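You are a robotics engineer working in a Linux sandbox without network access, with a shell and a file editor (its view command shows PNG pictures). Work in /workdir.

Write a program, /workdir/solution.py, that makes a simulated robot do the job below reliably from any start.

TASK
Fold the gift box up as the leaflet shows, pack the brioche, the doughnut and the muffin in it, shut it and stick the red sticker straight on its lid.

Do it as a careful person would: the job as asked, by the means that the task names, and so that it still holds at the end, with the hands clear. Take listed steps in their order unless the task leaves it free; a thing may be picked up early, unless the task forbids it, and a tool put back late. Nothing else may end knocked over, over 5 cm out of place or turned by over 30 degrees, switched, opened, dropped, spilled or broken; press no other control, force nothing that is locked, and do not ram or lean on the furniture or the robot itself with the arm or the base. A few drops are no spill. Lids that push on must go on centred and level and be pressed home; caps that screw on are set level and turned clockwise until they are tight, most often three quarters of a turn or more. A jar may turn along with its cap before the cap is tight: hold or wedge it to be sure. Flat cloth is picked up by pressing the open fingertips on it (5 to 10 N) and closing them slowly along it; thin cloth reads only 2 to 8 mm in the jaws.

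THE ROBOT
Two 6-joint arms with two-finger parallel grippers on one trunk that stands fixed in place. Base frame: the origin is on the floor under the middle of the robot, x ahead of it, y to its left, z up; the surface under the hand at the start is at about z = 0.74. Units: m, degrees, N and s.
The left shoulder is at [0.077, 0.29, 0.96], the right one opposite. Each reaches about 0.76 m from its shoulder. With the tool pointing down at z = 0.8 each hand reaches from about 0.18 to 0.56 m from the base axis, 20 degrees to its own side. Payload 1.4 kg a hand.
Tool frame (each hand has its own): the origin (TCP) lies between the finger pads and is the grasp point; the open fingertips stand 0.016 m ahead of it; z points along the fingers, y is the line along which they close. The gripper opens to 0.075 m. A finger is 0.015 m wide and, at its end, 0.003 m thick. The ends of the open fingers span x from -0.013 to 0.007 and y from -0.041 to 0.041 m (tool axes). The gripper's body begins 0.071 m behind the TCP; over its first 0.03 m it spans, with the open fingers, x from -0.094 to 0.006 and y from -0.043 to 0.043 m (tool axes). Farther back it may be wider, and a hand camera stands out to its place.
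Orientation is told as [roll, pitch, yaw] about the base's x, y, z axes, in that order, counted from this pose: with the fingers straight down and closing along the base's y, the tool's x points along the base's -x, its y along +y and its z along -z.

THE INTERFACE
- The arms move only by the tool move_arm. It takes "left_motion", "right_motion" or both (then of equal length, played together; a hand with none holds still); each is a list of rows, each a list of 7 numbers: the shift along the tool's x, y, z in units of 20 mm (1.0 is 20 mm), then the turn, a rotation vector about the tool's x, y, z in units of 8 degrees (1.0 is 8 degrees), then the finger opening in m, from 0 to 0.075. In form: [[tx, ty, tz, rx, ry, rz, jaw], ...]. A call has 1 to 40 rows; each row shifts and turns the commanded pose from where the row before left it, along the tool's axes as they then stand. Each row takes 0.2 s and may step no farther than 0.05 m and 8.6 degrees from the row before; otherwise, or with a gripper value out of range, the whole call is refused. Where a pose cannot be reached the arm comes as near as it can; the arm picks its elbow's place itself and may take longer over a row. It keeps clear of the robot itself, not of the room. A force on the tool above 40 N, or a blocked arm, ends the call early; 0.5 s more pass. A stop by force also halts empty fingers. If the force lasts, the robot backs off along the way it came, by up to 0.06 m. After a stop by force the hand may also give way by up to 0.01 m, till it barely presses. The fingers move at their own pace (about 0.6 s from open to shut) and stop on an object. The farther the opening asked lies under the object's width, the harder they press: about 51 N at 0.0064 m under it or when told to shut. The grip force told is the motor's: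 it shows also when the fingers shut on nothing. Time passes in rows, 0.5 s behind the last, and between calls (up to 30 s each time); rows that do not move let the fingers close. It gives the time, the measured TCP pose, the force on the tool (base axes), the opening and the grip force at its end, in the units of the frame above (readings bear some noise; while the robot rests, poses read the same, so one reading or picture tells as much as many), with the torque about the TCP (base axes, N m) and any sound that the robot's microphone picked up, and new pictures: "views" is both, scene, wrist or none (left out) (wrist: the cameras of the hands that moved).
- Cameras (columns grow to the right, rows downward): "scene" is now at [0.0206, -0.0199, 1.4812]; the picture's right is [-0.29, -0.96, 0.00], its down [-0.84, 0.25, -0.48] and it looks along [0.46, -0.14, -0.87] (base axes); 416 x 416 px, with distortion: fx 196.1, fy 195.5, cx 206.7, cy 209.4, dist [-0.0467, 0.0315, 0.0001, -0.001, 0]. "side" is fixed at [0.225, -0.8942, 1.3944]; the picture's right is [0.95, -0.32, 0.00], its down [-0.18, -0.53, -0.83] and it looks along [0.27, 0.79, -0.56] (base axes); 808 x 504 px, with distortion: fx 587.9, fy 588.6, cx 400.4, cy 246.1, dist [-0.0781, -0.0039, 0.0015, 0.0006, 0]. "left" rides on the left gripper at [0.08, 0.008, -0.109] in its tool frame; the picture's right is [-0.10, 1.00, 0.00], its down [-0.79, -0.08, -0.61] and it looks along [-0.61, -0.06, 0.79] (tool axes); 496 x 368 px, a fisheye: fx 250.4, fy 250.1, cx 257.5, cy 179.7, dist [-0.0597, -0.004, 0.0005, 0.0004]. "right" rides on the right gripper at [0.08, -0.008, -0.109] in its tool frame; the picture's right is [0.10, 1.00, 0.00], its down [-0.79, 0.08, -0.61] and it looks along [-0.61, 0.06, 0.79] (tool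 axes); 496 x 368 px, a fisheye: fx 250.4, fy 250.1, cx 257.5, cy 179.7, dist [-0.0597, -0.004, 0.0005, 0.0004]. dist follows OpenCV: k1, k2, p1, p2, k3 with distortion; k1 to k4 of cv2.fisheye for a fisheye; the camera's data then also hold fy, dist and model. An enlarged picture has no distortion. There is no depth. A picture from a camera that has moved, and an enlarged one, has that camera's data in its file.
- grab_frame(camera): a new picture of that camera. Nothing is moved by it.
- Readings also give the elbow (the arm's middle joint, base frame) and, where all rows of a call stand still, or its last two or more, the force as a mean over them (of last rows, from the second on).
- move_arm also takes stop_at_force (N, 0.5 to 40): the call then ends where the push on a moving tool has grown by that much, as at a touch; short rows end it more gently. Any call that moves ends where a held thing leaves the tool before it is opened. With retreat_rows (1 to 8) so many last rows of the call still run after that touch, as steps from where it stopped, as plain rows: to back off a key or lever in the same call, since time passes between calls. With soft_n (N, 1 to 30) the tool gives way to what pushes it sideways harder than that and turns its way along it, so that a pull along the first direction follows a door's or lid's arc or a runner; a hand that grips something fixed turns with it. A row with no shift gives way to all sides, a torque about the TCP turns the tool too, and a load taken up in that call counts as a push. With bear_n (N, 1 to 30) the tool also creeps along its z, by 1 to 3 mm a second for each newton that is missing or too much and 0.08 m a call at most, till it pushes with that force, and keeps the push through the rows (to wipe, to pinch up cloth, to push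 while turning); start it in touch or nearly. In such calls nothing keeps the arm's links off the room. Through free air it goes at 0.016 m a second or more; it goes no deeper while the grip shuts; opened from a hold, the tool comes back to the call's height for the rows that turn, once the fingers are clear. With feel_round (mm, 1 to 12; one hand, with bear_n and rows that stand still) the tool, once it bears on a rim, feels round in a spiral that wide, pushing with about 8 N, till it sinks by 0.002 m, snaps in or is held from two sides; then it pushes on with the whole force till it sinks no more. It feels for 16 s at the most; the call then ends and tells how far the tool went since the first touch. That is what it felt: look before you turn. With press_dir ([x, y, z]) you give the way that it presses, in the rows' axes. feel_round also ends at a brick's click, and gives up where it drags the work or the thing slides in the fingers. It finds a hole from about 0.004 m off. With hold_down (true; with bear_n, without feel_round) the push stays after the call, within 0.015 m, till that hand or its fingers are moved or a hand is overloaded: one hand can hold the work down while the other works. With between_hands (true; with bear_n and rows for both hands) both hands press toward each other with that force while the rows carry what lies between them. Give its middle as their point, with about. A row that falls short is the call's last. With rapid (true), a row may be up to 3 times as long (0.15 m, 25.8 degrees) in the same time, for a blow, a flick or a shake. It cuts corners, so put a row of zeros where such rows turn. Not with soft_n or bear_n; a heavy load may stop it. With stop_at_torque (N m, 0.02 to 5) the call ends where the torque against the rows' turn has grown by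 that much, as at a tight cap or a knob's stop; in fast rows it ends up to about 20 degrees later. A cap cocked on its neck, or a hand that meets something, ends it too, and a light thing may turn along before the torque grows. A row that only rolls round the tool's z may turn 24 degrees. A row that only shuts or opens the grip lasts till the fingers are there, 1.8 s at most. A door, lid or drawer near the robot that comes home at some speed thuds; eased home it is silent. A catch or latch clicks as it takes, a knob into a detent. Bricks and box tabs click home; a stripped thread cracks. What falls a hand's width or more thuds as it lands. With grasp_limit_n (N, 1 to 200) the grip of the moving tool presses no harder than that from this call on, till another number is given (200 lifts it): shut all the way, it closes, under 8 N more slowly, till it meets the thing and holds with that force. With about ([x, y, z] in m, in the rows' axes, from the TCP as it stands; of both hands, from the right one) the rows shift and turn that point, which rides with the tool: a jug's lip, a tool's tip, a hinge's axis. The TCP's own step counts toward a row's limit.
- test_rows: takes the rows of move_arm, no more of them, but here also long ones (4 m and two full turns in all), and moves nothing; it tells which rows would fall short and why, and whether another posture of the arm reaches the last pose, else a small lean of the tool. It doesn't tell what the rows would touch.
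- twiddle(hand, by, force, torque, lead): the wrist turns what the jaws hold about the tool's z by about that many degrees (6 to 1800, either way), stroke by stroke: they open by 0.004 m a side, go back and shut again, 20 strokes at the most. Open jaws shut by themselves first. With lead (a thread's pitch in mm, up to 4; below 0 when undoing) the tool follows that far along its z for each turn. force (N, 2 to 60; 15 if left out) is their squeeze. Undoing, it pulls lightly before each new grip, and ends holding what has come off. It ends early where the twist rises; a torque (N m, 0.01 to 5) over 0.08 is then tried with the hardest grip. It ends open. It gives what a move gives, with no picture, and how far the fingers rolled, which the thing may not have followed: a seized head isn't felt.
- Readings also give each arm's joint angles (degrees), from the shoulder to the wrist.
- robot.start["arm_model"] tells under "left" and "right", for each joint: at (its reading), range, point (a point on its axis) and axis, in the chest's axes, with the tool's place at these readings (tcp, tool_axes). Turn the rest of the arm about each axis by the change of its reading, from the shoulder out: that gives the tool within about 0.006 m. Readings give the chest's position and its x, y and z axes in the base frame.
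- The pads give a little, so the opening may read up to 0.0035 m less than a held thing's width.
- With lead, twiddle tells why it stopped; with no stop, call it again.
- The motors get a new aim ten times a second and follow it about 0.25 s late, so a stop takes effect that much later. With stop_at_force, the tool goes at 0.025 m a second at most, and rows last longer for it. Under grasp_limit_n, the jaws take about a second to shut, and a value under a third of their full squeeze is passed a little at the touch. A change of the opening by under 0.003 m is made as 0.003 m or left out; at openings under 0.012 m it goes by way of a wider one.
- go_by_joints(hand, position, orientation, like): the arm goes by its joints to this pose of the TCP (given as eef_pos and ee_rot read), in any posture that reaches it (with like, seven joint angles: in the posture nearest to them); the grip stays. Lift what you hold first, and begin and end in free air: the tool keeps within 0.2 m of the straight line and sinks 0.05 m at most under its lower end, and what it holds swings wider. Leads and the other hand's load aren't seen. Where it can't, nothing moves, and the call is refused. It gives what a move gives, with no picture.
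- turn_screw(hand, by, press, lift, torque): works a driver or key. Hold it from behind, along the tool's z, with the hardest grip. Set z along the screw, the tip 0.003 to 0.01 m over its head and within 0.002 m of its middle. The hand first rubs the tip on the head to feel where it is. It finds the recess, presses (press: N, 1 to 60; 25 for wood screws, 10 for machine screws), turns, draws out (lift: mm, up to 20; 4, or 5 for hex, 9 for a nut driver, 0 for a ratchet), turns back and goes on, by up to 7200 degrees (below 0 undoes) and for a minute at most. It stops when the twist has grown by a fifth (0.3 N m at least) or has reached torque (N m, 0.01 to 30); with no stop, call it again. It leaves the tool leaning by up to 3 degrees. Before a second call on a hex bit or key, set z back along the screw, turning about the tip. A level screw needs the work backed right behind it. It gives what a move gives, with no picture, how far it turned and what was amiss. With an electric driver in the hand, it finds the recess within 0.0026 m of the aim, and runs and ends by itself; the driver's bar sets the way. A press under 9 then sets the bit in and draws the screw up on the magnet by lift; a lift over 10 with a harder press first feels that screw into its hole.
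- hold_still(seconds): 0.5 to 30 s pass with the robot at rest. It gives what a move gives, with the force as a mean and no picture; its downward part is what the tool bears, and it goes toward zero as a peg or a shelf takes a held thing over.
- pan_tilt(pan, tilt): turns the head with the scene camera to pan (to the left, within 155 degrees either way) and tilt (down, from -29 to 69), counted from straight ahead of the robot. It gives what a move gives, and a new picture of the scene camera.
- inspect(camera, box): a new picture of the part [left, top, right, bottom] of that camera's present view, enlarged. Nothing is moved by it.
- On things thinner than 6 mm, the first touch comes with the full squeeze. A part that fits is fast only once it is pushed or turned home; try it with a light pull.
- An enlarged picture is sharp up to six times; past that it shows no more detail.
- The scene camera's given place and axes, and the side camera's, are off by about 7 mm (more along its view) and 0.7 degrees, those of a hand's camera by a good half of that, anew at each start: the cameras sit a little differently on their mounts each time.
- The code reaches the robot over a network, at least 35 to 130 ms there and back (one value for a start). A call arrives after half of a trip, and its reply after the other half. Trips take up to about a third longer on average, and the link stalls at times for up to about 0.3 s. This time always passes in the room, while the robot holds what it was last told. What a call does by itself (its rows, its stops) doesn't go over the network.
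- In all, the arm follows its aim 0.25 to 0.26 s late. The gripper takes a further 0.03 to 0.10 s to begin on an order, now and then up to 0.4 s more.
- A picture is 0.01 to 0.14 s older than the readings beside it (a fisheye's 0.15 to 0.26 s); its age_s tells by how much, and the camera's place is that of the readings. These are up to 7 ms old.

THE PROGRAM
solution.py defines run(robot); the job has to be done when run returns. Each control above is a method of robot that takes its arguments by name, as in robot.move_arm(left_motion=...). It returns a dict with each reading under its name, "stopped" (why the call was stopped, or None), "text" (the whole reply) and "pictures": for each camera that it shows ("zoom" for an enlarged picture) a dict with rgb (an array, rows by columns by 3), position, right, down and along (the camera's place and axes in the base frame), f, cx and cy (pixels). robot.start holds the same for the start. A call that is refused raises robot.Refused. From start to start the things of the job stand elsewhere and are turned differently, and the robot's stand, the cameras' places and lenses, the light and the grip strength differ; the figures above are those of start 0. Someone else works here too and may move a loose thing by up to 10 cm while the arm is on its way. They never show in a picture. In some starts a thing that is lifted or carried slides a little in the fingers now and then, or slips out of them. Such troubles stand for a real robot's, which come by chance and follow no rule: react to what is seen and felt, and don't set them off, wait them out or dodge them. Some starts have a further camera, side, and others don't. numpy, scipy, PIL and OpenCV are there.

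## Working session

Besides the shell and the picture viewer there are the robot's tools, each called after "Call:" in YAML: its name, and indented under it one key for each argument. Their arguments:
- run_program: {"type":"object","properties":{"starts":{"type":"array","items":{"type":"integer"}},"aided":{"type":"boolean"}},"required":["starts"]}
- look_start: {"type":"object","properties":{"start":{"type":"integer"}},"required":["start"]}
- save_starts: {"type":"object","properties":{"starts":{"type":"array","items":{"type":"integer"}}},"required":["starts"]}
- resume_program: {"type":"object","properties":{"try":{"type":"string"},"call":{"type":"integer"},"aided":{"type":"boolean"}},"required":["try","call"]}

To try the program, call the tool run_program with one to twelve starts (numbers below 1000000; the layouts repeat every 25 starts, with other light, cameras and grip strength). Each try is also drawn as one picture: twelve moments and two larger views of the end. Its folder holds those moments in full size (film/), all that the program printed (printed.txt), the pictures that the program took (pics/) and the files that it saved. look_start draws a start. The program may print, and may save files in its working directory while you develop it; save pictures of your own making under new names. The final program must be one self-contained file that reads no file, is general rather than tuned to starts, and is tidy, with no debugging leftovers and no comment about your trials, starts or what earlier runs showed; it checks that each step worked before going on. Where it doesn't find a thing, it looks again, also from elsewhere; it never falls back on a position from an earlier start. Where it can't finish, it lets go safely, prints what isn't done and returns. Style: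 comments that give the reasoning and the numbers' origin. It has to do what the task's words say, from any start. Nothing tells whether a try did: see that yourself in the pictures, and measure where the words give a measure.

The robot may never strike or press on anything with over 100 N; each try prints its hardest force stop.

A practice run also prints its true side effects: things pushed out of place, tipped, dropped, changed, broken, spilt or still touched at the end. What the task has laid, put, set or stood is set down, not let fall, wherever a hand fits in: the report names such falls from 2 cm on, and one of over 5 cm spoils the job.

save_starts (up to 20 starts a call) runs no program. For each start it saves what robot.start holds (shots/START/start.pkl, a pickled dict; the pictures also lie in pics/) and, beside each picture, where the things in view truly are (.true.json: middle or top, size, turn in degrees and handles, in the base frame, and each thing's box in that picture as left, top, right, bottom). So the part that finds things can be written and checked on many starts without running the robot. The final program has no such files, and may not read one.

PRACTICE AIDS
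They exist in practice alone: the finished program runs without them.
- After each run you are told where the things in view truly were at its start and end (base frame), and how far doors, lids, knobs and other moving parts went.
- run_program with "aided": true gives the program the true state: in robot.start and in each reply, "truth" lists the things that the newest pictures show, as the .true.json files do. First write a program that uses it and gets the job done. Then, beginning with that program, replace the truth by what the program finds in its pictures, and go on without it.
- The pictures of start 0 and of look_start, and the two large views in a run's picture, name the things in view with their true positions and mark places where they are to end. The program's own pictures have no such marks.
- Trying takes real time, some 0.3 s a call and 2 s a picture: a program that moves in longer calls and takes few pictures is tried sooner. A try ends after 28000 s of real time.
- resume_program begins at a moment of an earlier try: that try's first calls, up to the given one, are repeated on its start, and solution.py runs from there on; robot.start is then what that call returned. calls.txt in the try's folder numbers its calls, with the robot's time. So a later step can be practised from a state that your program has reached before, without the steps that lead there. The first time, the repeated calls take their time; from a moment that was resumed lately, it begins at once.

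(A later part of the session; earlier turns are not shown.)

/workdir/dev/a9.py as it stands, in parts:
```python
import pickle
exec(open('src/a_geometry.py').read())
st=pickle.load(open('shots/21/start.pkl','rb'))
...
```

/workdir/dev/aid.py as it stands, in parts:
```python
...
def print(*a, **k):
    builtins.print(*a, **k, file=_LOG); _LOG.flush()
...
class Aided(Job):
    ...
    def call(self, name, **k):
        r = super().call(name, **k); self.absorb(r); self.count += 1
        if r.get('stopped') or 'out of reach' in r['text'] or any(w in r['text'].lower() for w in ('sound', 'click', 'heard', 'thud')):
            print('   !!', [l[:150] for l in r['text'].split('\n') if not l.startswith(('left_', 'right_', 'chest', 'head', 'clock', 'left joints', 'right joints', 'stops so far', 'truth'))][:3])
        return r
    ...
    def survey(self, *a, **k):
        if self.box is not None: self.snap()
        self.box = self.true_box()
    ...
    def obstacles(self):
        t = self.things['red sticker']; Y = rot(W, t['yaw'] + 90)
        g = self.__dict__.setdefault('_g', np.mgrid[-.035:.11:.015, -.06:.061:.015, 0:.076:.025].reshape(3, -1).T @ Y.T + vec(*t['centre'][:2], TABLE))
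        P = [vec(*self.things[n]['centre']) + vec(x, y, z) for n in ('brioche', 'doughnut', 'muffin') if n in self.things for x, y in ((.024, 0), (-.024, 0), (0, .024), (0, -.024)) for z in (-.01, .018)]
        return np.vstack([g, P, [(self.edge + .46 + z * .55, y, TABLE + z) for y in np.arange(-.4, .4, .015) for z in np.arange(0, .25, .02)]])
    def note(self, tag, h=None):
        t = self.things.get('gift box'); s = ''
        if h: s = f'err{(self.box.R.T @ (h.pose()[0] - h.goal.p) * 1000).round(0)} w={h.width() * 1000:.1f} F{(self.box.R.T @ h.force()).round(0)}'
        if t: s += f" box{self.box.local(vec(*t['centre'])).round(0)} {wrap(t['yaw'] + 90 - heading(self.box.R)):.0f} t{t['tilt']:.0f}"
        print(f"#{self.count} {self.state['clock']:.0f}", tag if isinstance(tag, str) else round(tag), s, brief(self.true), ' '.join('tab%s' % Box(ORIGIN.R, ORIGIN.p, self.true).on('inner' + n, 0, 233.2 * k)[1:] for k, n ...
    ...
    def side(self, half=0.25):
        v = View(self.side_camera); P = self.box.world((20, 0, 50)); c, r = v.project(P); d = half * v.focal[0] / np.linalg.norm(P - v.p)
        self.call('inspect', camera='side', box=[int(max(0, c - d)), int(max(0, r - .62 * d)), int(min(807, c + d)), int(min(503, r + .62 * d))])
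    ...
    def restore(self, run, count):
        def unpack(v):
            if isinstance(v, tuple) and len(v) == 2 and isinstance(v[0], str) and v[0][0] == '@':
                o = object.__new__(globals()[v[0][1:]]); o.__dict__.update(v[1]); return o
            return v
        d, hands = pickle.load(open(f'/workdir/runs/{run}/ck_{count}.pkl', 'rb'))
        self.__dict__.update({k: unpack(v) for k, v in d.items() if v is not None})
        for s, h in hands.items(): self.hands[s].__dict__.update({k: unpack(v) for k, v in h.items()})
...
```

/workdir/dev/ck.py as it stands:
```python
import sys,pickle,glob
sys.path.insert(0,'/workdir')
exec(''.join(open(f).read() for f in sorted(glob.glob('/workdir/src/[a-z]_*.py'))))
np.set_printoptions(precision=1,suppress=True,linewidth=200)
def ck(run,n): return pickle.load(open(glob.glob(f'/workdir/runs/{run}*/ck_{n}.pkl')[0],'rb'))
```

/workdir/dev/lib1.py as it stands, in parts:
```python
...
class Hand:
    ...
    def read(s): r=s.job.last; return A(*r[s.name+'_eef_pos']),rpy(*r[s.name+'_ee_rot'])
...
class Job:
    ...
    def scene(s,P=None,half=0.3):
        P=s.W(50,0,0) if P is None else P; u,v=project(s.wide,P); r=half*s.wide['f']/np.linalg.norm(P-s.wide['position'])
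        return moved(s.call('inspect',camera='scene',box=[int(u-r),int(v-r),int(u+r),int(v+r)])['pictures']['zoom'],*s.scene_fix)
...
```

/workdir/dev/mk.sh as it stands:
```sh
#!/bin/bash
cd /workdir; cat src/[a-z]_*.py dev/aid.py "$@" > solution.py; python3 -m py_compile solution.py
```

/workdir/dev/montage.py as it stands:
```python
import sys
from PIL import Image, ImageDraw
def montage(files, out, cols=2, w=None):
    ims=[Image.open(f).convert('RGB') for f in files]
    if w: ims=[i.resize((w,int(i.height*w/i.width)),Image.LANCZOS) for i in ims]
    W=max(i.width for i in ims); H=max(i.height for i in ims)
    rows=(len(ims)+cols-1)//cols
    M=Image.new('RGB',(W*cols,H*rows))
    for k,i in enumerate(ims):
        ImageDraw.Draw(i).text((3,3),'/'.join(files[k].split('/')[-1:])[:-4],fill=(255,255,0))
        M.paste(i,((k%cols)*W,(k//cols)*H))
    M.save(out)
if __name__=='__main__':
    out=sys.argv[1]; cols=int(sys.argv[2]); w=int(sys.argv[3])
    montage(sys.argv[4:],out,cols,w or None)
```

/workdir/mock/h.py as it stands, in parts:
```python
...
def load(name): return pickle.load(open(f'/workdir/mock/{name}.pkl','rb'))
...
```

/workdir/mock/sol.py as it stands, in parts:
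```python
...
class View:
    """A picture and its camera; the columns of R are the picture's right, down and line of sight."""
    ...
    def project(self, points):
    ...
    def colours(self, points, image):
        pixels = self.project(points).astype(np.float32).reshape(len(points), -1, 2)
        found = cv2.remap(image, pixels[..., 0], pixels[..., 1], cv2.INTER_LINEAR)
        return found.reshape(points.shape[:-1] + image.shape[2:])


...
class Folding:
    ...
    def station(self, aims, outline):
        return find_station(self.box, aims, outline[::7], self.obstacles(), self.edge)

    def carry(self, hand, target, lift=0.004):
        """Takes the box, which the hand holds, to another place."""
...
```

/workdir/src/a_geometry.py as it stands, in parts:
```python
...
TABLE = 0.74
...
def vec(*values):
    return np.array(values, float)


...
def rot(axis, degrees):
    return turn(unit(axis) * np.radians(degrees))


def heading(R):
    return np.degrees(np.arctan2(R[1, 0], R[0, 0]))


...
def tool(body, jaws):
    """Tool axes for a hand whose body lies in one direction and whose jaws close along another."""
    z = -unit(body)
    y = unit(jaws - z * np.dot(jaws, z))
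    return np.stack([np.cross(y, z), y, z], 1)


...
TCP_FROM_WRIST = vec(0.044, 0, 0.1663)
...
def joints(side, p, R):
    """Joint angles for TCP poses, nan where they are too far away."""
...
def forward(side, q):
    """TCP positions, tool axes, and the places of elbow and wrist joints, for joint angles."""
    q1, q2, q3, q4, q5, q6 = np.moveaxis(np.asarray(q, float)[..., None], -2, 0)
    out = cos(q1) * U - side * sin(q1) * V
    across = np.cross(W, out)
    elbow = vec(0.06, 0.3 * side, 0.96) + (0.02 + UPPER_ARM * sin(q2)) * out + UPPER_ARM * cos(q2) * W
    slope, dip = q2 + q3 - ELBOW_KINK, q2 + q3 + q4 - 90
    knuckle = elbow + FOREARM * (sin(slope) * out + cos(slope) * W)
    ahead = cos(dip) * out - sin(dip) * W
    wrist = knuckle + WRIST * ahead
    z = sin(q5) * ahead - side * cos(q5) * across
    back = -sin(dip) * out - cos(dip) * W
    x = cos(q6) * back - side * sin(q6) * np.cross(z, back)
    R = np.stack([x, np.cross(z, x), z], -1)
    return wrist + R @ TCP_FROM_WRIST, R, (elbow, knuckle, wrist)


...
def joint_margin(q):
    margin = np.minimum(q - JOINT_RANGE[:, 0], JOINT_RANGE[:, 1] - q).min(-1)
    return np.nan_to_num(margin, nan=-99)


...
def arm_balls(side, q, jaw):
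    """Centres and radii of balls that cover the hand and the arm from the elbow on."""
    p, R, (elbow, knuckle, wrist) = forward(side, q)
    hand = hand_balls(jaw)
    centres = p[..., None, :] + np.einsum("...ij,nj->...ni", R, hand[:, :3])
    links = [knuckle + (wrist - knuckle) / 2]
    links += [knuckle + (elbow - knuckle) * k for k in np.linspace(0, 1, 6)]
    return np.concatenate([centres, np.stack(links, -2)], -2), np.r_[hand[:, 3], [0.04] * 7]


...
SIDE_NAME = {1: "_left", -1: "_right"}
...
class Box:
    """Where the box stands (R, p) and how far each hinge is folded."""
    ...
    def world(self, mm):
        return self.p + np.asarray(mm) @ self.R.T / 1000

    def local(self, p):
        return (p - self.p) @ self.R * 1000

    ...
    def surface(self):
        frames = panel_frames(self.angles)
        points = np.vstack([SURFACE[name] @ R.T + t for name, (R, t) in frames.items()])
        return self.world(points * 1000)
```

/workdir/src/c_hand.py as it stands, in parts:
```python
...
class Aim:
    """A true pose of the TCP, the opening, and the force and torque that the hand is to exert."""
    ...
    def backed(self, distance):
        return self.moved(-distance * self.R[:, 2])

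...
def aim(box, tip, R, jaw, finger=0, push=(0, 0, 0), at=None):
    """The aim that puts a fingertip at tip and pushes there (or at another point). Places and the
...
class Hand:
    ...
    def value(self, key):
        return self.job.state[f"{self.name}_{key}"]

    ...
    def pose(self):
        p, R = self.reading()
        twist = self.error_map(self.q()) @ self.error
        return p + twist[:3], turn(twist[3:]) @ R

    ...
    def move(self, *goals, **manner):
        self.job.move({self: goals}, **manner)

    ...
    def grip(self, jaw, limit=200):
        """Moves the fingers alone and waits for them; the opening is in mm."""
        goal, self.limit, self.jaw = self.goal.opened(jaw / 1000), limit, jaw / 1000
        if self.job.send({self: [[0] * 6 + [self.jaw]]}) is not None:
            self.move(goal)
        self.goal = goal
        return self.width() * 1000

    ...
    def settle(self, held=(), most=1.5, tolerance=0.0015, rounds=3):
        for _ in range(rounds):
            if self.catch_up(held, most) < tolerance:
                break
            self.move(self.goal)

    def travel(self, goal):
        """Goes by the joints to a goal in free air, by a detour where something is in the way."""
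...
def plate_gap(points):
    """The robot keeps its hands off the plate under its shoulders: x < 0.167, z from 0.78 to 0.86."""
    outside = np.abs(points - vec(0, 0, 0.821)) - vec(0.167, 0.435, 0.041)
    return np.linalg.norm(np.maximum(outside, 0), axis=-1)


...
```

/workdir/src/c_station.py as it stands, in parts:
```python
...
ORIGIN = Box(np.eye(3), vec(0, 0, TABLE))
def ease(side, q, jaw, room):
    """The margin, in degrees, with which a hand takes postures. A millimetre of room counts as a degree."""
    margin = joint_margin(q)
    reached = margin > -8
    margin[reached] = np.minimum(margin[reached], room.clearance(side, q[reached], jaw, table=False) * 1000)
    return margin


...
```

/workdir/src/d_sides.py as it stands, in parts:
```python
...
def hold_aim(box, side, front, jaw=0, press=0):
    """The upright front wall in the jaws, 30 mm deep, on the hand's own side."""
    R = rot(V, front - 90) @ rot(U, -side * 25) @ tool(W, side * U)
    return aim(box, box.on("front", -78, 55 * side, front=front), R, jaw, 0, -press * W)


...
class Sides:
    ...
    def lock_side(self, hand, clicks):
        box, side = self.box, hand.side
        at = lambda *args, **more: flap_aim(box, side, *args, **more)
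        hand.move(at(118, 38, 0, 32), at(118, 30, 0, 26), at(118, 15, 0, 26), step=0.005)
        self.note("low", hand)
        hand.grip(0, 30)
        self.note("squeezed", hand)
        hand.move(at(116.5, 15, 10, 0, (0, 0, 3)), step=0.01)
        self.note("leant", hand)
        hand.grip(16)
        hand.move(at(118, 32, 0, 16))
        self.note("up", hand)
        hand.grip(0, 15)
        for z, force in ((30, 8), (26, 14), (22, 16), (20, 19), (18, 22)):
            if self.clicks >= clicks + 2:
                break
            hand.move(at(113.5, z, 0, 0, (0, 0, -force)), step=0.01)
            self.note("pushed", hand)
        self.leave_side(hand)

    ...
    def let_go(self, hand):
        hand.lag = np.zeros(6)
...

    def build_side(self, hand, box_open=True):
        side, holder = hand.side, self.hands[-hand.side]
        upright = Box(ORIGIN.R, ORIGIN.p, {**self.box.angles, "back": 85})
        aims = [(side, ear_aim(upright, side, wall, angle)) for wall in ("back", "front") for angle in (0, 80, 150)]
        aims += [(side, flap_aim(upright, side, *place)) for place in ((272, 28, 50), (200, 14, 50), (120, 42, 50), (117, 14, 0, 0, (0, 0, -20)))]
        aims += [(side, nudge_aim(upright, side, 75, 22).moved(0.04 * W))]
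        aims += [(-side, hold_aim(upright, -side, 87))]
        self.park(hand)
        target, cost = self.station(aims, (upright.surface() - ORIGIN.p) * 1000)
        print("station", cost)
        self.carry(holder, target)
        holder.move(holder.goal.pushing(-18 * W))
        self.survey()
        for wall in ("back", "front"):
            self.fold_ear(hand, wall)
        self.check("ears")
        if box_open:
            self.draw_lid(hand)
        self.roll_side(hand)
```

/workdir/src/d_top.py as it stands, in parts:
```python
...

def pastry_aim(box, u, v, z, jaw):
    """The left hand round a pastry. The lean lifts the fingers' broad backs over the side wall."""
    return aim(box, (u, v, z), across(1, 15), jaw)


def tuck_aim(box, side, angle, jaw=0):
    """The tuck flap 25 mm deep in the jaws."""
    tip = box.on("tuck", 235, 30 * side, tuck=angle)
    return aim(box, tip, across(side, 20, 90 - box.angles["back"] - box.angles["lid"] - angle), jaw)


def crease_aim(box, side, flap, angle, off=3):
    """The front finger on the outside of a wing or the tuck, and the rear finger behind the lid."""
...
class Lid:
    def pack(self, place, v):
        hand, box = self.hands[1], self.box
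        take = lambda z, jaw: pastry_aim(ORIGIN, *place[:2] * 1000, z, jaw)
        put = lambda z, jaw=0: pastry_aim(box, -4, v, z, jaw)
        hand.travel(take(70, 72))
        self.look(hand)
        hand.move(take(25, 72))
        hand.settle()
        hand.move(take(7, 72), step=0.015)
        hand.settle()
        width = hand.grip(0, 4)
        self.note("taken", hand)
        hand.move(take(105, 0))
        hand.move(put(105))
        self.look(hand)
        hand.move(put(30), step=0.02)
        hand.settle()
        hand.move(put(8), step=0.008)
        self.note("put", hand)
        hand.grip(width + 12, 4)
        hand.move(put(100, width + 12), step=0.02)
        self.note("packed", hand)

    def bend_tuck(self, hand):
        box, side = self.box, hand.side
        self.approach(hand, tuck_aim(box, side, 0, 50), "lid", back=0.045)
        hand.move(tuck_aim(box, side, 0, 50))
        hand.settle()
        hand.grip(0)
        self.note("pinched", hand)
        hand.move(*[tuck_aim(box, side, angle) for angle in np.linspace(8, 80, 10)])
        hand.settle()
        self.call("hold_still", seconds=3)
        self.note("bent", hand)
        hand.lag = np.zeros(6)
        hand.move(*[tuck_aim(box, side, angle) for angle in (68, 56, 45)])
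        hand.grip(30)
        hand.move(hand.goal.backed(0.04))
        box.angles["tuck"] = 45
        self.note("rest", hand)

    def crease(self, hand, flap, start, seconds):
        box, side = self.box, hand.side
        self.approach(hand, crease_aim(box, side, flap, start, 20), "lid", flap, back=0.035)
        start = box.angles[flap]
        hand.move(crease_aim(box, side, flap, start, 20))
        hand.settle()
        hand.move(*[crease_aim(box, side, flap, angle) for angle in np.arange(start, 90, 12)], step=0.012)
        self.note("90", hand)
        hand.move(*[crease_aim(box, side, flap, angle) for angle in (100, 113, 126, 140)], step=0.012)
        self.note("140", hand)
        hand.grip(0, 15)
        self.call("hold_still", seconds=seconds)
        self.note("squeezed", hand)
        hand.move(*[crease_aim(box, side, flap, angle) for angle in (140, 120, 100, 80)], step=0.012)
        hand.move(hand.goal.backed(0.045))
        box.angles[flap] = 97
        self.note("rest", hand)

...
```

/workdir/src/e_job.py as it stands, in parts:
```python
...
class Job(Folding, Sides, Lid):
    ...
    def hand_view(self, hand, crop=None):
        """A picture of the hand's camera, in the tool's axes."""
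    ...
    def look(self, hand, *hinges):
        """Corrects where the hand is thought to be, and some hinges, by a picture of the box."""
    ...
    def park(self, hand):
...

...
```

```bash
cd /workdir; ls runs/042_start18/pics runs/042_start18/film; python3 - <<'E'
exec(open('/workdir/dev/ck.py').read())
for n in (342,350,352,363,371,384,392):
    d,h=ck('042',n); s=d['state']; print(n,s['left_joint angles'],s['left_grasp_force'],s['left_gripper_width'],s['left_eef_pos'],[ (k,d['things'][k]['centre'],d['things'][k].get('top_z')) for k in ('doughnut','brioche','muffin')][(n>352)+(n>373)])
    print('   ',[l for l in s['text'].split('\n') if not l.startswith(('left_','right_','chest','head','clock','stops so'))])
E
python3 dev/montage.py dev/m.png 3 416 runs/042_start18/film/0[3579]* runs/042_start18/film/1[01]*
```

```text
runs/042_start18/film:
00_409s.png
01_431s.png
02_431s.png
03_454s.png
04_478s.png
05_503s.png
06_503s.png
07_531s.png
08_559s.png
09_590s.png
10_590s.png
11_597s.png

runs/042_start18/pics:
360_zoom.json
360_zoom.png
361_zoom.json
361_zoom.png
363_right.json
363_right.png
378_zoom.json
378_zoom.png
380_left.json
380_left.png
393_left.json
393_left.png
402_left.json
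402_left.png
415_left.json
415_left.png
424_left.json
424_left.png
437_left.json
437_left.png
342 [21.2, 34.5, 0.0, 112.5, 26.8, 74.7, -69.5] 3.2 0.0226 [0.3982, 0.1649, 0.7592] ('doughnut', [0.399, 0.168, 0.762], 0.788)
    ["left joints allow a turn about the tool's z of: [40.0, -200.0]"]
350 [62.9, 54.8, 0.0, 66.6, 46.6, 76.8, -57.7] 2.5 0.0154 [0.2878, -0.1497, 0.7918] ('doughnut', [0.289, -0.147, 0.791], 0.817)
    ["left joints allow a turn about the tool's z of: [60.0, -180.0]"]
352 [62.8, 50.0, 0.0, 60.1, 62.6, 76.8, -57.8] 0.0 0.0344 [0.2785, -0.1289, 0.8568] ('doughnut', [0.265, -0.126, 0.756], 0.771)
    ["left joints allow a turn about the tool's z of: [60.0, -180.0]"]
363 [22.3, 19.3, 0.0, 138.6, 16.0, 74.2, -68.6] 2.7 0.022 [0.3026, 0.1942, 0.759] ('brioche', [0.302, 0.195, 0.758], 0.778)
    ["left joints allow a turn about the tool's z of: [40.0, -200.0]"]
371 [55.8, 48.2, 0.0, 78.4, 42.0, 75.5, -65.8] 3.2 0.0148 [0.3276, -0.0984, 0.7939] ('brioche', [0.328, -0.097, 0.791], 0.811)
    ["left joints allow a turn about the tool's z of: [50.0, -190.0]", 'the left forearm leant on something, up to 6 N']
384 [13.8, 47.1, 0.0, 87.0, 42.3, 73.8, -77.1] 2.6 0.0224 [0.4828, 0.1908, 0.7665] ('muffin', [0.482, 0.192, 0.759], 0.778)
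    ["left joints allow a turn about the tool's z of: [40.0, -200.0]"]
392 [48.6, 44.7, 0.0, 85.0, 38.7, 75.4, -73.3] 8.1 0.0076 [0.3689, -0.0531, 0.7938] ('muffin', [0.372, -0.052, 0.785], 0.805)
    ["left joints allow a turn about the tool's z of: [40.0, -200.0]", 'the left forearm leant on something, up to 10 N']
```

View /workdir/runs/042_start18/film.png

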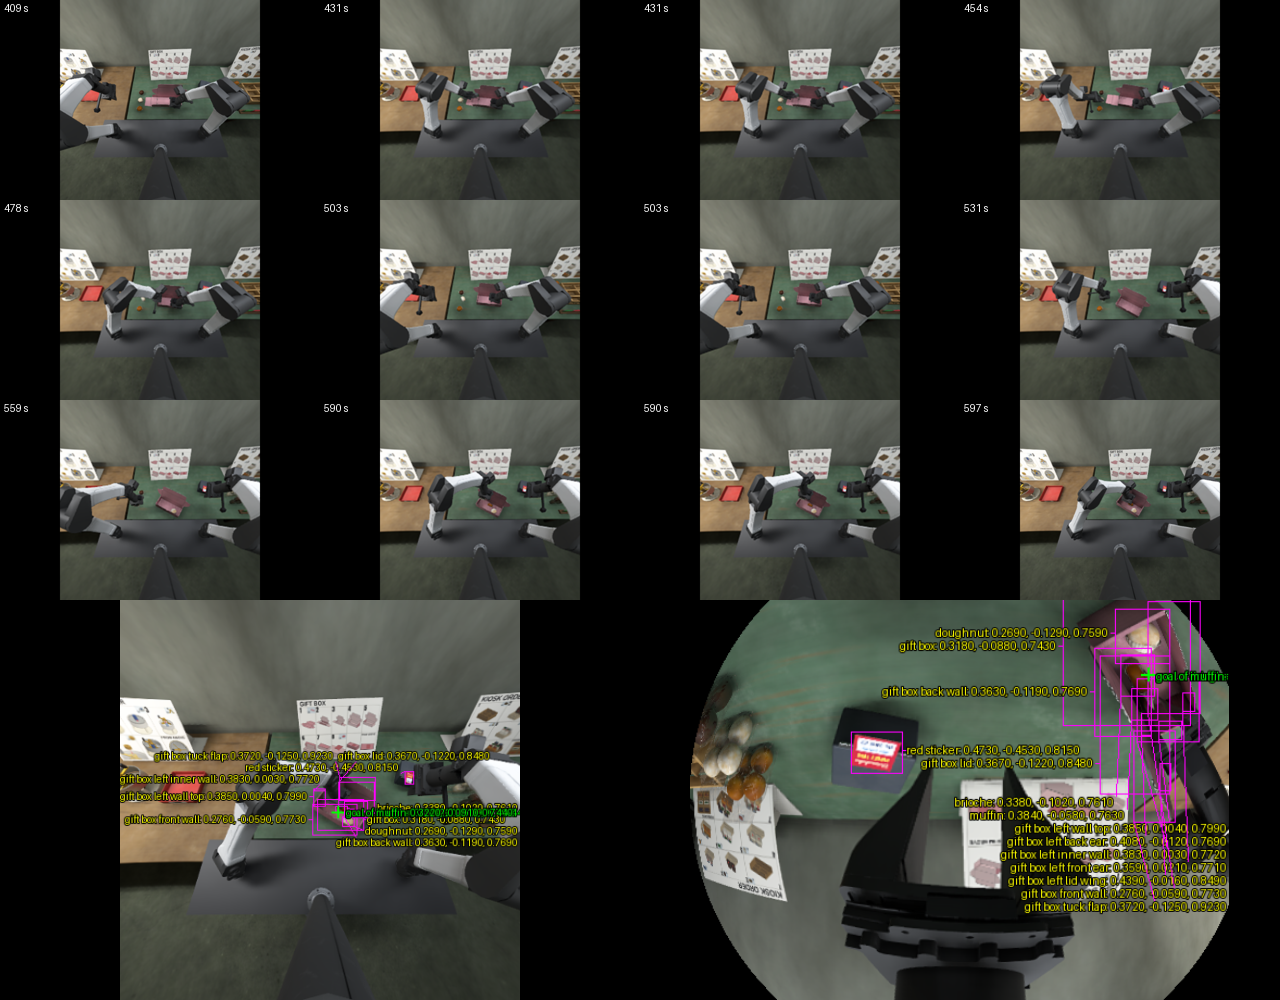

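```bash
cd /workdir; cat > /tmp/t.py <<'E'
exec(open('/workdir/dev/ck.py').read())
import os
outs=[]
for n in range(25):
    st=pickle.load(open(f'shots/{n}/start.pkl','rb'))
    if 'side' not in st['pictures']: continue
    v=View(st['pictures']['side']); im=cv2.resize(v.rgb,None,fx=3,fy=3,interpolation=cv2.INTER_CUBIC)
    im=np.clip((im/255.)**0.6*255,0,255).astype(np.uint8).copy()
    for s,nm in ((-1,'right'),):
        q=np.delete(st[nm+'_joint angles'],2); c,r=arm_balls(s,q,0.075)
        for P,R_ in list(zip(c,r))[25:]:
            px=v.project(P)*3+1; cv2.circle(im,tuple(int(a) for a in px),int(3*R_*v.focal[0]/np.linalg.norm(P-v.p)),(0,255,0),1)
        p,R,(e,k,w)=forward(s,q)
        for P in (p,k,w): cv2.circle(im,tuple(int(a) for a in v.project(P)*3+1),4,(255,0,0),-1)
        cx,cy=(v.project(w)*3).astype(int)
    if cy<200 or cx<250: continue
    crop=im[max(0,cy-300):cy+400,max(0,cx-300):cx+300]
    outs.append(cv2.resize(crop,(480,560))); print(n,q,v.p)
    if len(outs)==3: break
cv2.imwrite('dev/m.png',np.hstack(outs)[...,::-1])
E
python3 /tmp/t.py
```

```text
1 [-35.4   5.6 104.8  69.4  90.6 -35.2] [ 0.6 -1.   1.9]
2 [-30.5  24.4  81.   74.   90.8 -30.5] [-0.4 -1.   2.2]
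3 [-22.4   6.1 104.5  69.1  90.6 -22.2] [ 0.6 -0.7  1.5]
```

View /workdir/dev/m.png

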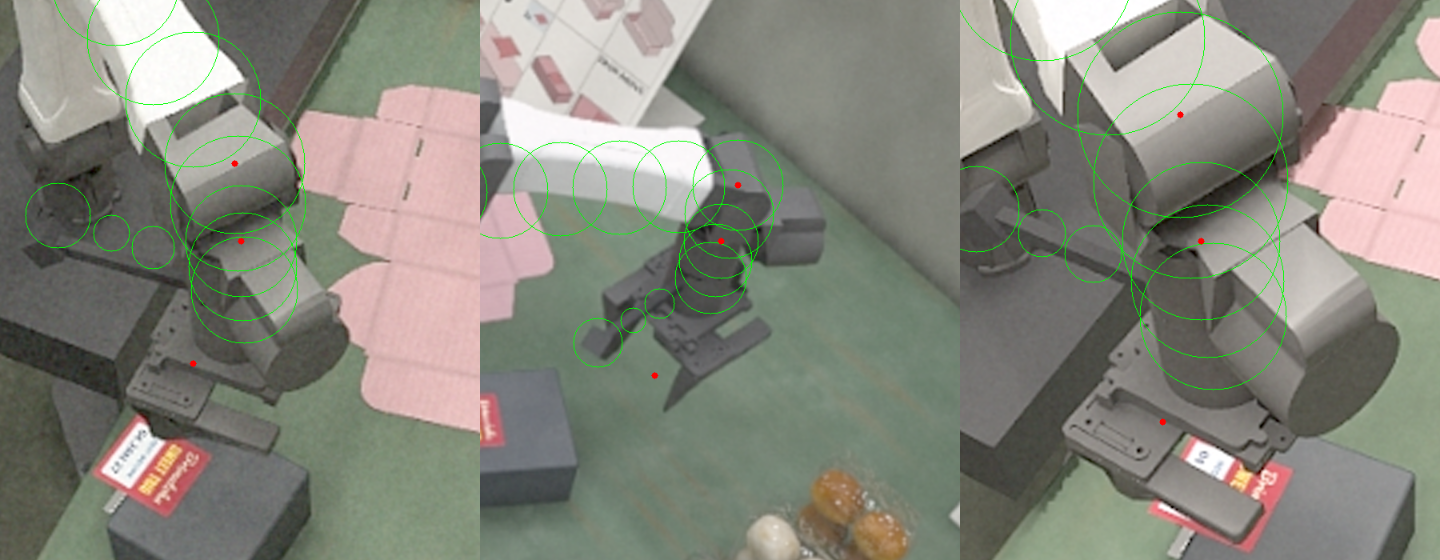

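```bash
cd /workdir; python3 dev/montage.py dev/m.png 3 496 runs/042_start18/pics/{380,393,402,415,424,437}_left.png; python3 - <<'E'
import json,glob
t=json.load(open(glob.glob('/workdir/shots/18/pics/*scene.true.json')[0]))
for x in (t if isinstance(t,list) else t.get('things',t)):
    if any(k in x['name'] for k in ('brioche','doughnut','muffin','sticker','feeder')): print(x)
E
```

```text
{'name': 'brioche', 'centre': [0.295, 0.195, 0.757], 'corners': [[0.32, 0.195, 0.751], [0.295, 0.22, 0.754], [0.27, 0.195, 0.752], [0.295, 0.17, 0.751]], 'top_z': 0.776, 'box': [143, 215, 155, 226]}
{'name': 'doughnut', 'centre': [0.386, 0.196, 0.758], 'corners': [[0.409, 0.187, 0.751], [0.393, 0.218, 0.751], [0.362, 0.202, 0.75], [0.372, 0.174, 0.758]], 'top_z': 0.776, 'box': [141, 197, 153, 209]}
{'name': 'muffin', 'centre': [0.475, 0.192, 0.758], 'corners': [[0.5, 0.189, 0.754], [0.485, 0.216, 0.758], [0.453, 0.205, 0.758], [0.466, 0.173, 0.758]], 'top_z': 0.776, 'box': [140, 181, 151, 192]}
{'name': 'red sticker', 'centre': [0.473, -0.453, 0.815], 'size': [0.06, 0.07, 0.0], 'yaw': -110.0, 'tilt': 0, 'foot_top_z': [0.815, 0.816], 'box': [269, 148, 282, 161]}
{'name': 'label feeder', 'centre': [0.518, -0.469, 0.777], 'size': [0.12, 0.118, 0.075], 'yaw': -110.0, 'tilt': 0, 'foot_top_z': [0.74, 0.815], 'box': [259, 137, 287, 165]}
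```

View /workdir/dev/m.png

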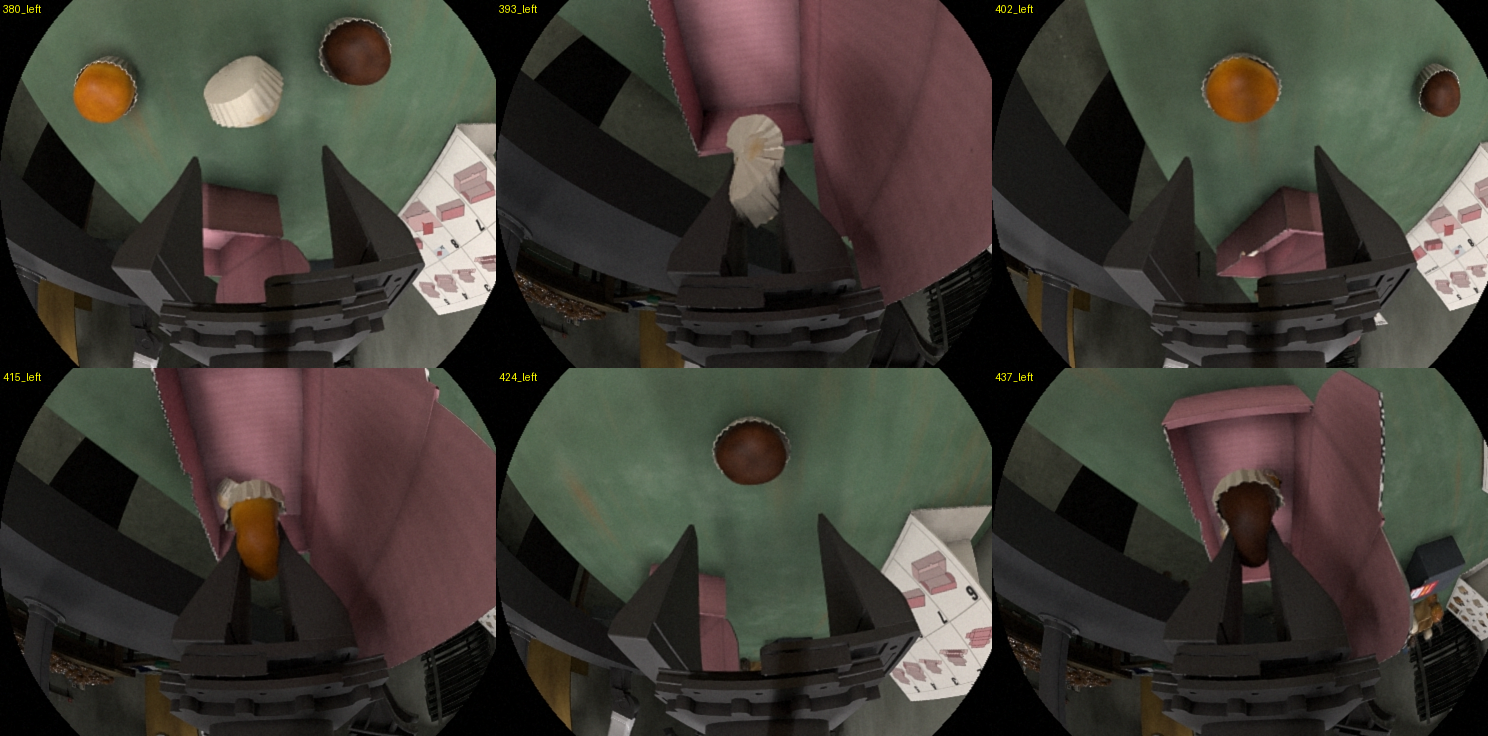

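```bash
cd /workdir; python3 - <<'E'
p='src/a_geometry.py'; s=open(p).read()
s=s.replace('''    return wrist + R @ TCP_FROM_WRIST, R, (elbow, knuckle, wrist)''','''    return wrist + R @ TCP_FROM_WRIST, R, (elbow, knuckle, wrist, back)''')
s=s.replace("p, R, (elbow, knuckle, wrist) = forward(side, q)","p, R, (elbow, knuckle, wrist, back) = forward(side, q)")
s=s.replace('''    links = [knuckle + (wrist - knuckle) / 2]
''','''    # The fifth joint's motor stands 95 mm out from the wrist.
    links = [wrist - 0.032 * back, wrist - 0.066 * back, knuckle + (wrist - knuckle) / 2]
''').replace("np.r_[hand[:, 3], [0.04] * 7]","np.r_[hand[:, 3], 0.036, 0.036, [0.04] * 7]")
open(p,'w').write(s)
p='dev/aid.py'; s=open(p).read()
s=s.replace("('sound', 'click', 'heard', 'thud')","('sound', 'click', 'heard', 'thud', 'leant')")
open(p,'w').write(s)
E
cat > /tmp/t.py <<'E'
exec(open('/workdir/dev/ck.py').read())
d,h=ck('042',322); print([l for l in d['state']['text'].split('\n') if not l.startswith(('left_','right_','chest','head','clock','stops so'))])
d,h=ck('041',314); ang=d['true']
def show(tag,s,G,box):
    q=joints(s,G.p,G.R); c,r=arm_balls(s,q,G.jaw); g=(cKDTree(box.surface()).query(np.nan_to_num(c))[0]-r)*1000
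    print(tag,s,q.round(0),'m',joint_margin(q).round(0),'plate %.0f'%((plate_gap(c)-r).min()*1000),'table %.0f'%((c[16:,2]-r[16:]-TABLE).min()*1000),'finger %.0f bulk %.0f body %.0f cam %.0f arm %.0f'%(g[[0,1,2,3,4,5,6,7,14,15]].min(),g[8:14].min(),g[16:28].min(),g[28:31].min(),g[31:].min()))
for P,hd in (((.389,-.088),-5),((.39,0),0)):
  b=Box(rot(W,hd),vec(*P,TABLE),ang); print('---',P)
  for s in (1,-1): show('hold',s,hold_aim(b,s,87),b)
  for lean in (25,32,40):
    for v in (-58,58): show('put%d'%lean,1,aim(b,(2,v,10),rot(V,-lean)@tool(W,V),56),b)
E
python3 /tmp/t.py
```

```text
["right joints allow a turn about the tool's z of: [180.0, -60.0]"]
--- (0.389, -0.088)
hold 1 [ 47.  36. 105.  20.  74. -46.] m 68.0 plate 122 table 90 finger -8 bulk 19 body 49 cam 75 arm 38
hold -1 [ 26.  18. 135.  12.  70. -57.] m 40.0 plate 110 table 90 finger -7 bulk 19 body 49 cam 74 arm 29
put25 1 [ 57.  67.  50.  47. 109.  49.] m 26.0 plate 59 table 74 finger 8 bulk -7 body 4 cam 62 arm 15
put25 1 [ 47.  46.  91.  24. 107.  40.] m 64.0 plate 69 table 74 finger 8 bulk -7 body 4 cam 62 arm 6
put32 1 [ 59.  62.  62.  36. 115.  49.] m 38.0 plate 50 table 56 finger 7 bulk 5 body 20 cam 58 arm 39
put32 1 [ 50.  43.  99.  14. 112.  40.] m 66.0 plate 60 table 56 finger 8 bulk 5 body 20 cam 58 arm 31
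put40 1 [ 61.  58.  72.  25. 122.  49.] m 48.0 plate 42 table 35 finger 6 bulk 12 body 21 cam 56 arm 65
put40 1 [ 52.  41. 107.   2. 118.  39.] m 60.0 plate 52 table 35 finger 7 bulk 12 body 21 cam 56 arm 59
--- (0.39, 0)
hold 1 [ 38.  26. 122.  14.  72. -50.] m 53.0 plate 119 table 90 finger -8 bulk 19 body 49 cam 75 arm 35
hold -1 [ 38.  26. 122.  14.  72. -50.] m 53.0 plate 119 table 90 finger -7 bulk 19 body 49 cam 74 arm 35
put25 1 [ 50.  50.  83.  30. 109.  48.] m 58.0 plate 65 table 74 finger 8 bulk -7 body 4 cam 62 arm 14
put25 1 [ 39.  35. 111.  13. 106.  37.] m 64.0 plate 65 table 74 finger 8 bulk -7 body 4 cam 62 arm 4
put32 1 [ 53.  48.  90.  22. 115.  48.] m 63.0 plate 55 table 56 finger 7 bulk 5 body 20 cam 58 arm 38
put32 1 [ 41.  33. 118.   4. 111.  37.] m 57.0 plate 55 table 56 finger 8 bulk 5 body 20 cam 58 arm 29
put40 1 [ 55.  46.  97.  11. 122.  48.] m 56.0 plate 47 table 35 finger 6 bulk 12 body 21 cam 56 arm 65
put40 1 [ 44.  32. 125.  -8. 117.  37.] m 50.0 plate 47 table 35 finger 7 bulk 12 body 21 cam 56 arm 57
```

```bash
cd /workdir; cat > /tmp/t.py <<'E'
exec(open('/workdir/dev/ck.py').read())
outs=[]
for n in range(24):
    st=pickle.load(open(f'shots/{n}/start.pkl','rb'))
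    v=View(st['pictures']['scene'])
    X,Y=np.meshgrid(np.arange(.85,.1,-.004),np.arange(.75,-.75,-.004),indexing='ij')
    im=v.colours(np.stack([X,Y,X*0+TABLE],-1),v.rgb)
    im=np.clip((im/np.percentile(im,98))**0.7*255,0,255).astype(np.uint8).copy()
    for y in (.5,.3,0,-.3): cv2.line(im,(int((.75-y)/.004),0),(int((.75-y)/.004),8),(255,255,0),1); cv2.line(im,(int((.75-y)/.004),178),(int((.75-y)/.004),188),(255,255,0),1)
    cv2.putText(im,str(n),(3,16),0,.55,(255,255,0),2); outs.append(im)
cv2.imwrite('dev/m.png',np.vstack([np.hstack(outs[i:i+4]) for i in range(0,24,4)])[...,::-1])
E
python3 /tmp/t.py
```

```text
(no output)
```

View /workdir/dev/m.png

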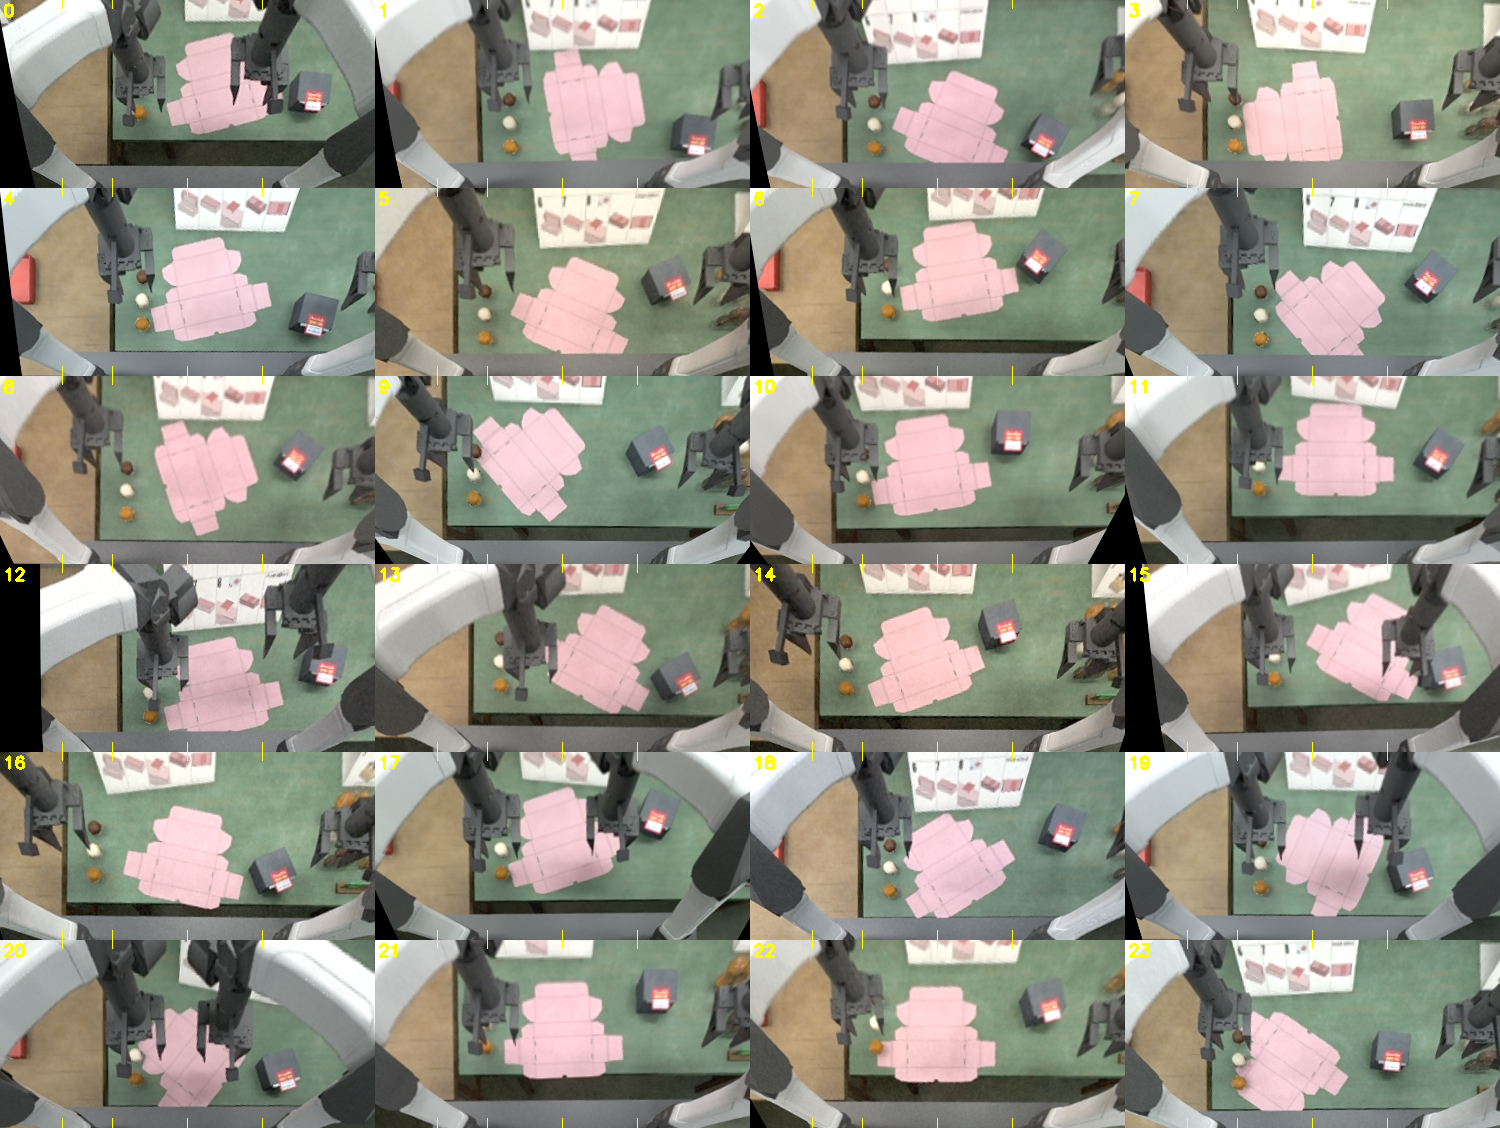

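```bash
cd /workdir
python3 - <<'E'
p='src/d_top.py'; s=open(p).read()
old=s[s.index("def pastry_aim"):s.index("def tuck_aim")]
new='''def pastry_aim(place, yaw, height=0, jaw=34):
    """The hand round a pastry. It leans by 35 degrees, which keeps it clear of the open lid."""
    return Aim(vec(*place[:2], TABLE + 0.021 + height / 1000), rot(W, yaw) @ rot(V, -35) @ tool(W, V), jaw / 1000)


'''
s=s.replace(old,new)
old=s[s.index("    def pack(self"):s.index("    def bend_tuck")]
new='''    def best_yaw(self, hand, *places):
        room, yaws = self.room(hand), np.arange(-120, 46, 15)
        goals = [pastry_aim(place, yaw, height) for yaw in yaws for place in places for height in (12, 70)]
        q = joints(hand.side, np.array([goal.p for goal in goals]), np.array([goal.R for goal in goals]))
        return yaws[np.argmax(np.minimum(ease(hand.side, q, 0.07, room), 20).reshape(len(yaws), -1).min(1) - np.abs(yaws + 15) / 20)]

    def take(self, hand, name, *later):
        place = vec(*self.things[name]["centre"])
        self.skip = name
        yaw = self.best_yaw(hand, place, *later)
        hand.travel(pastry_aim(place, yaw, 60, 72))
        self.hand_view(hand)
        hand.move(pastry_aim(place, yaw, 15, 72))
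        hand.settle()
        hand.move(pastry_aim(place, yaw, 0, 72), step=0.015)
        hand.settle()
        hand.grip(34, 4)
        self.note(f"taken {yaw} f={hand.value('grasp_force')}", hand)
        hand.move(pastry_aim(place, yaw, 18), step=0.01)
        print(name, (vec(*self.things[name]["centre"]) - hand.pose()[0]) * 1000, hand.value('grasp_force'))
        return place, yaw

    def set_down(self, hand, place, yaw, floor=0):
        hand.move(pastry_aim(place, yaw, floor + 12), step=0.02)
        hand.settle()
        hand.move(pastry_aim(place, yaw, floor), step=0.008)
        self.note(f"put f={hand.value('grasp_force')}", hand)
        print(self.skip, (vec(*self.things[self.skip]["centre"]) - hand.pose()[0]) * 1000)
        hand.grip(58, 4)
        hand.move(pastry_aim(place, yaw, 70, 58), step=0.02)
        self.skip = None

    def shift(self, name, target):
        hand = self.hands[1]
        place, yaw = self.take(hand, name, target)
        hand.move(pastry_aim(target, yaw, 18))
        self.set_down(hand, target, yaw)

    def pack(self, name, v):
        hand, box = self.hands[1], self.box
        place, yaw = self.take(hand, name)
        hand.move(pastry_aim(place, yaw, 48))
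        yaw, slot = heading(box.R), box.world((-5, v, 0))
        hand.travel(pastry_aim(box.world((-25, 170, 0)), yaw, 66))
        hand.move(pastry_aim(box.world((-15, v, 0)), yaw, 68))
        self.look(hand)
        self.set_down(hand, slot, yaw, 1.5)
        self.note("packed", hand)

'''
s=s.replace(old,new); open(p,'w').write(s)
p='src/d_sides.py'; s=open(p).read()
s=s.replace("((272, 28, 50), (200, 14, 50)","((272, 28, 50), (255, 14, 50)")
old=s[s.index("        hand.move(at(116.5, 15, 10"):s.index("        hand.grip(0, 15)\n")]
s=s.replace(old,"        hand.grip(12)\n        hand.move(at(118, 32, 0, 12))\n        self.note(\"up\", hand)\n")
open(p,'w').write(s)
p='dev/aid.py'; s=open(p).read()
s=s.replace("if n in self.things for x, y in ((.024, 0), (-.024, 0), (0, .024), (0, -.024)) for z in (-.01, .018)]","if n in self.things and n != self.__dict__.get('skip') for x, y in ((.032, 0), (-.032, 0), (0, .032), (0, -.032)) for z in (-.01, .022)]")
open(p,'w').write(s)
E
cat > dev/e23.py <<'E'
def experiment(j, L, R):
    j.restore('040_start18', 258)
    j.shift('muffin', vec(.545, .265)); j.shift('doughnut', vec(.475, .265)); j.shift('brioche', vec(.26, .27))
    j.build_side(L, False); j.note('sides'); j.park(L)
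    up = Box(ORIGIN.R, ORIGIN.p, j.box.angles)
    aims = [(1, pastry_aim(up.world((-5, v, 0)), 0, z, 58)) for v in (-60, 60) for z in (0, 70)] + [(-1, tuck_aim(up, -1, t)) for t in (0, 80)] + [(-1, crease_aim(up, -1, 'tuck', 45, 20).backed(.035))]
    aims += [(s, crease_aim(up, s, 'wing' + SIDE_NAME[s], t)) for s in (1, -1) for t in (0, 140)]
    t, cost = j.station(aims, (up.surface() - ORIGIN.p) * 1000); print(cost); j.carry(R, t)
    j.let_go(R); j.park(R); j.survey()
    for n, v in (('brioche', -60), ('doughnut', 0), ('muffin', 60)):
        j.pack(n, v); print(n, j.box.local(vec(*j.things[n]['centre'])))
    j.park(L); j.survey(); j.note('packed')
    j.bend_tuck(R); j.survey(); j.crease(R, 'tuck', 45, 6); j.park(R); j.side(); j.survey(); j.note('tuck')
E
dev/mk.sh dev/e23.py
```

```text
(no output)
```

Call:
resume_program:
  try: "040_start18"
  call: 258
  aided: true

```text
start 18: the program ran to its end; ended at 687 s after 193 calls; force stops 1, the hardest at 40 N; side effects: none; picture: runs/043_start18/film.png
truly, at the start (base frame, m): gift box middle [0.347, -0.084, 0.741], turned -59.0 degrees; brioche middle [0.295, 0.195, 0.757]; gift box inside top [0.35, -0.082, 0.742], turned -59.0 degrees; doughnut middle [0.386, 0.196, 0.758]; muffin middle [0.475, 0.192, 0.758]; red sticker middle [0.473, -0.453, 0.815], turned -110.0 degrees; gift box left back ear middle [0.343, 0.073, 0.741], turned to 0.0 degrees (shut 90.0, open 0.0); gift box left inner wall middle [0.241, 0.09, 0.741], turned to 0.0 degrees (shut 90.0, open 0.0); gift box left wall top middle [0.256, 0.065, 0.741], turned to 0.0 degrees (shut 90.0, open 0.0); cocoa bun packet middle [0.355, -0.74, 0.819], turned -90.0 degrees; gift box left outer wall middle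 [0.272, 0.039, 0.741], turned to 0.0 degrees (shut 90.0, open 0.0); gift box left lid wing middle [0.417, 0.108, 0.741], turned to 0.0 degrees (shut 90.0, open 0.0); label feeder middle [0.518, -0.469, 0.777], turned -110.0 degrees; sugared bun packet middle [0.445, -0.74, 0.819], turned -85.0 degrees; gift box left front ear middle [0.209, -0.009, 0.741], turned to -0.0 degrees (shut 90.0, open 0.0); gift box back wall middle [0.415, -0.043, 0.741], turned to -0.0 degrees (shut 90.0, open 0.0)
truly, at the end (base frame, m): gift box middle [0.359, -0.115, 0.741], turned -111.0 degrees; brioche middle [0.333, -0.173, 0.759]; gift box inside top [0.363, -0.116, 0.742], turned -111.0 degrees; doughnut middle [0.359, -0.114, 0.76]; muffin middle [0.378, -0.061, 0.76]; red sticker middle [0.473, -0.453, 0.815], turned -110.0 degrees; gift box right lid wing middle [0.359, -0.251, 0.849], turned to 1.2 degrees (shut 90.0, open 0.0); gift box right wall top middle [0.319, -0.221, 0.797], turned to 85.3 degrees (shut 90.0, open 0.0); gift box right outer wall middle [0.319, -0.223, 0.769], turned to 89.5 degrees (shut 90.0, open 0.0); gift box right inner wall middle [0.32, -0.219, 0.77], turned to 94.0 degrees (shut 90.0, open 0.0); gift box tuck flap middle [0.379, -0.122, 0.891], turned to 103.4 degrees (shut 90.0, open 0.0); gift box lid middle [0.404, -0.132, 0.848], turned to 2.2 degrees (shut 90.0, open 0.0); label feeder middle [0.518, -0.469, 0.777], turned -110.0 degrees; gift box back wall middle [0.407, -0.133, 0.769], turned to 91.1 degrees (shut 90.0, open 0.0); gift box front wall middle [0.31, -0.096, 0.769], turned to 89.4 degrees (shut 90.0, open 0.0); gift box left lid wing middle [0.449, -0.011, 0.849], turned to 1.2 degrees (shut 90.0, open 0.0)
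truly, parts that move: gift box left back ear turns from 90 (shut) to 0 (open) degrees: 0 at the start, 0 to 170.8 on the way, 89.5 at the end; gift box left inner wall turns from 90 (shut) to 0 (open) degrees: 0 at the start, 0 to 106.8 on the way, 92.1 at the end; gift box left wall top turns from 90 (shut) to 0 (open) degrees: 0 at the start, 0 to 103.7 on the way, 88.2 at the end; gift box left outer wall turns from 90 (shut) to 0 (open) degrees: 0 at the start, 0 to 90.5 on the way, 89.5 at the end; gift box left lid wing turns from 90 (shut) to 0 (open) degrees: 0 at the start, 0 to 1.2 on the way, 1.2 at the end; gift box left front ear turns from 90 (shut) to 0 (open) degrees: -0 at the start, -0.8 to 164.2 on the way, 89.5 at the end; gift box back wall turns from 90 (shut) to 0 (open) degrees: -0 at the start, -0 to 91.4 on the way, 91.1 at the end; gift box front wall turns from 90 (shut) to 0 (open) degrees: 88.8 at the start, 87.6 to 89.4 on the way, 89.4 at the end
```

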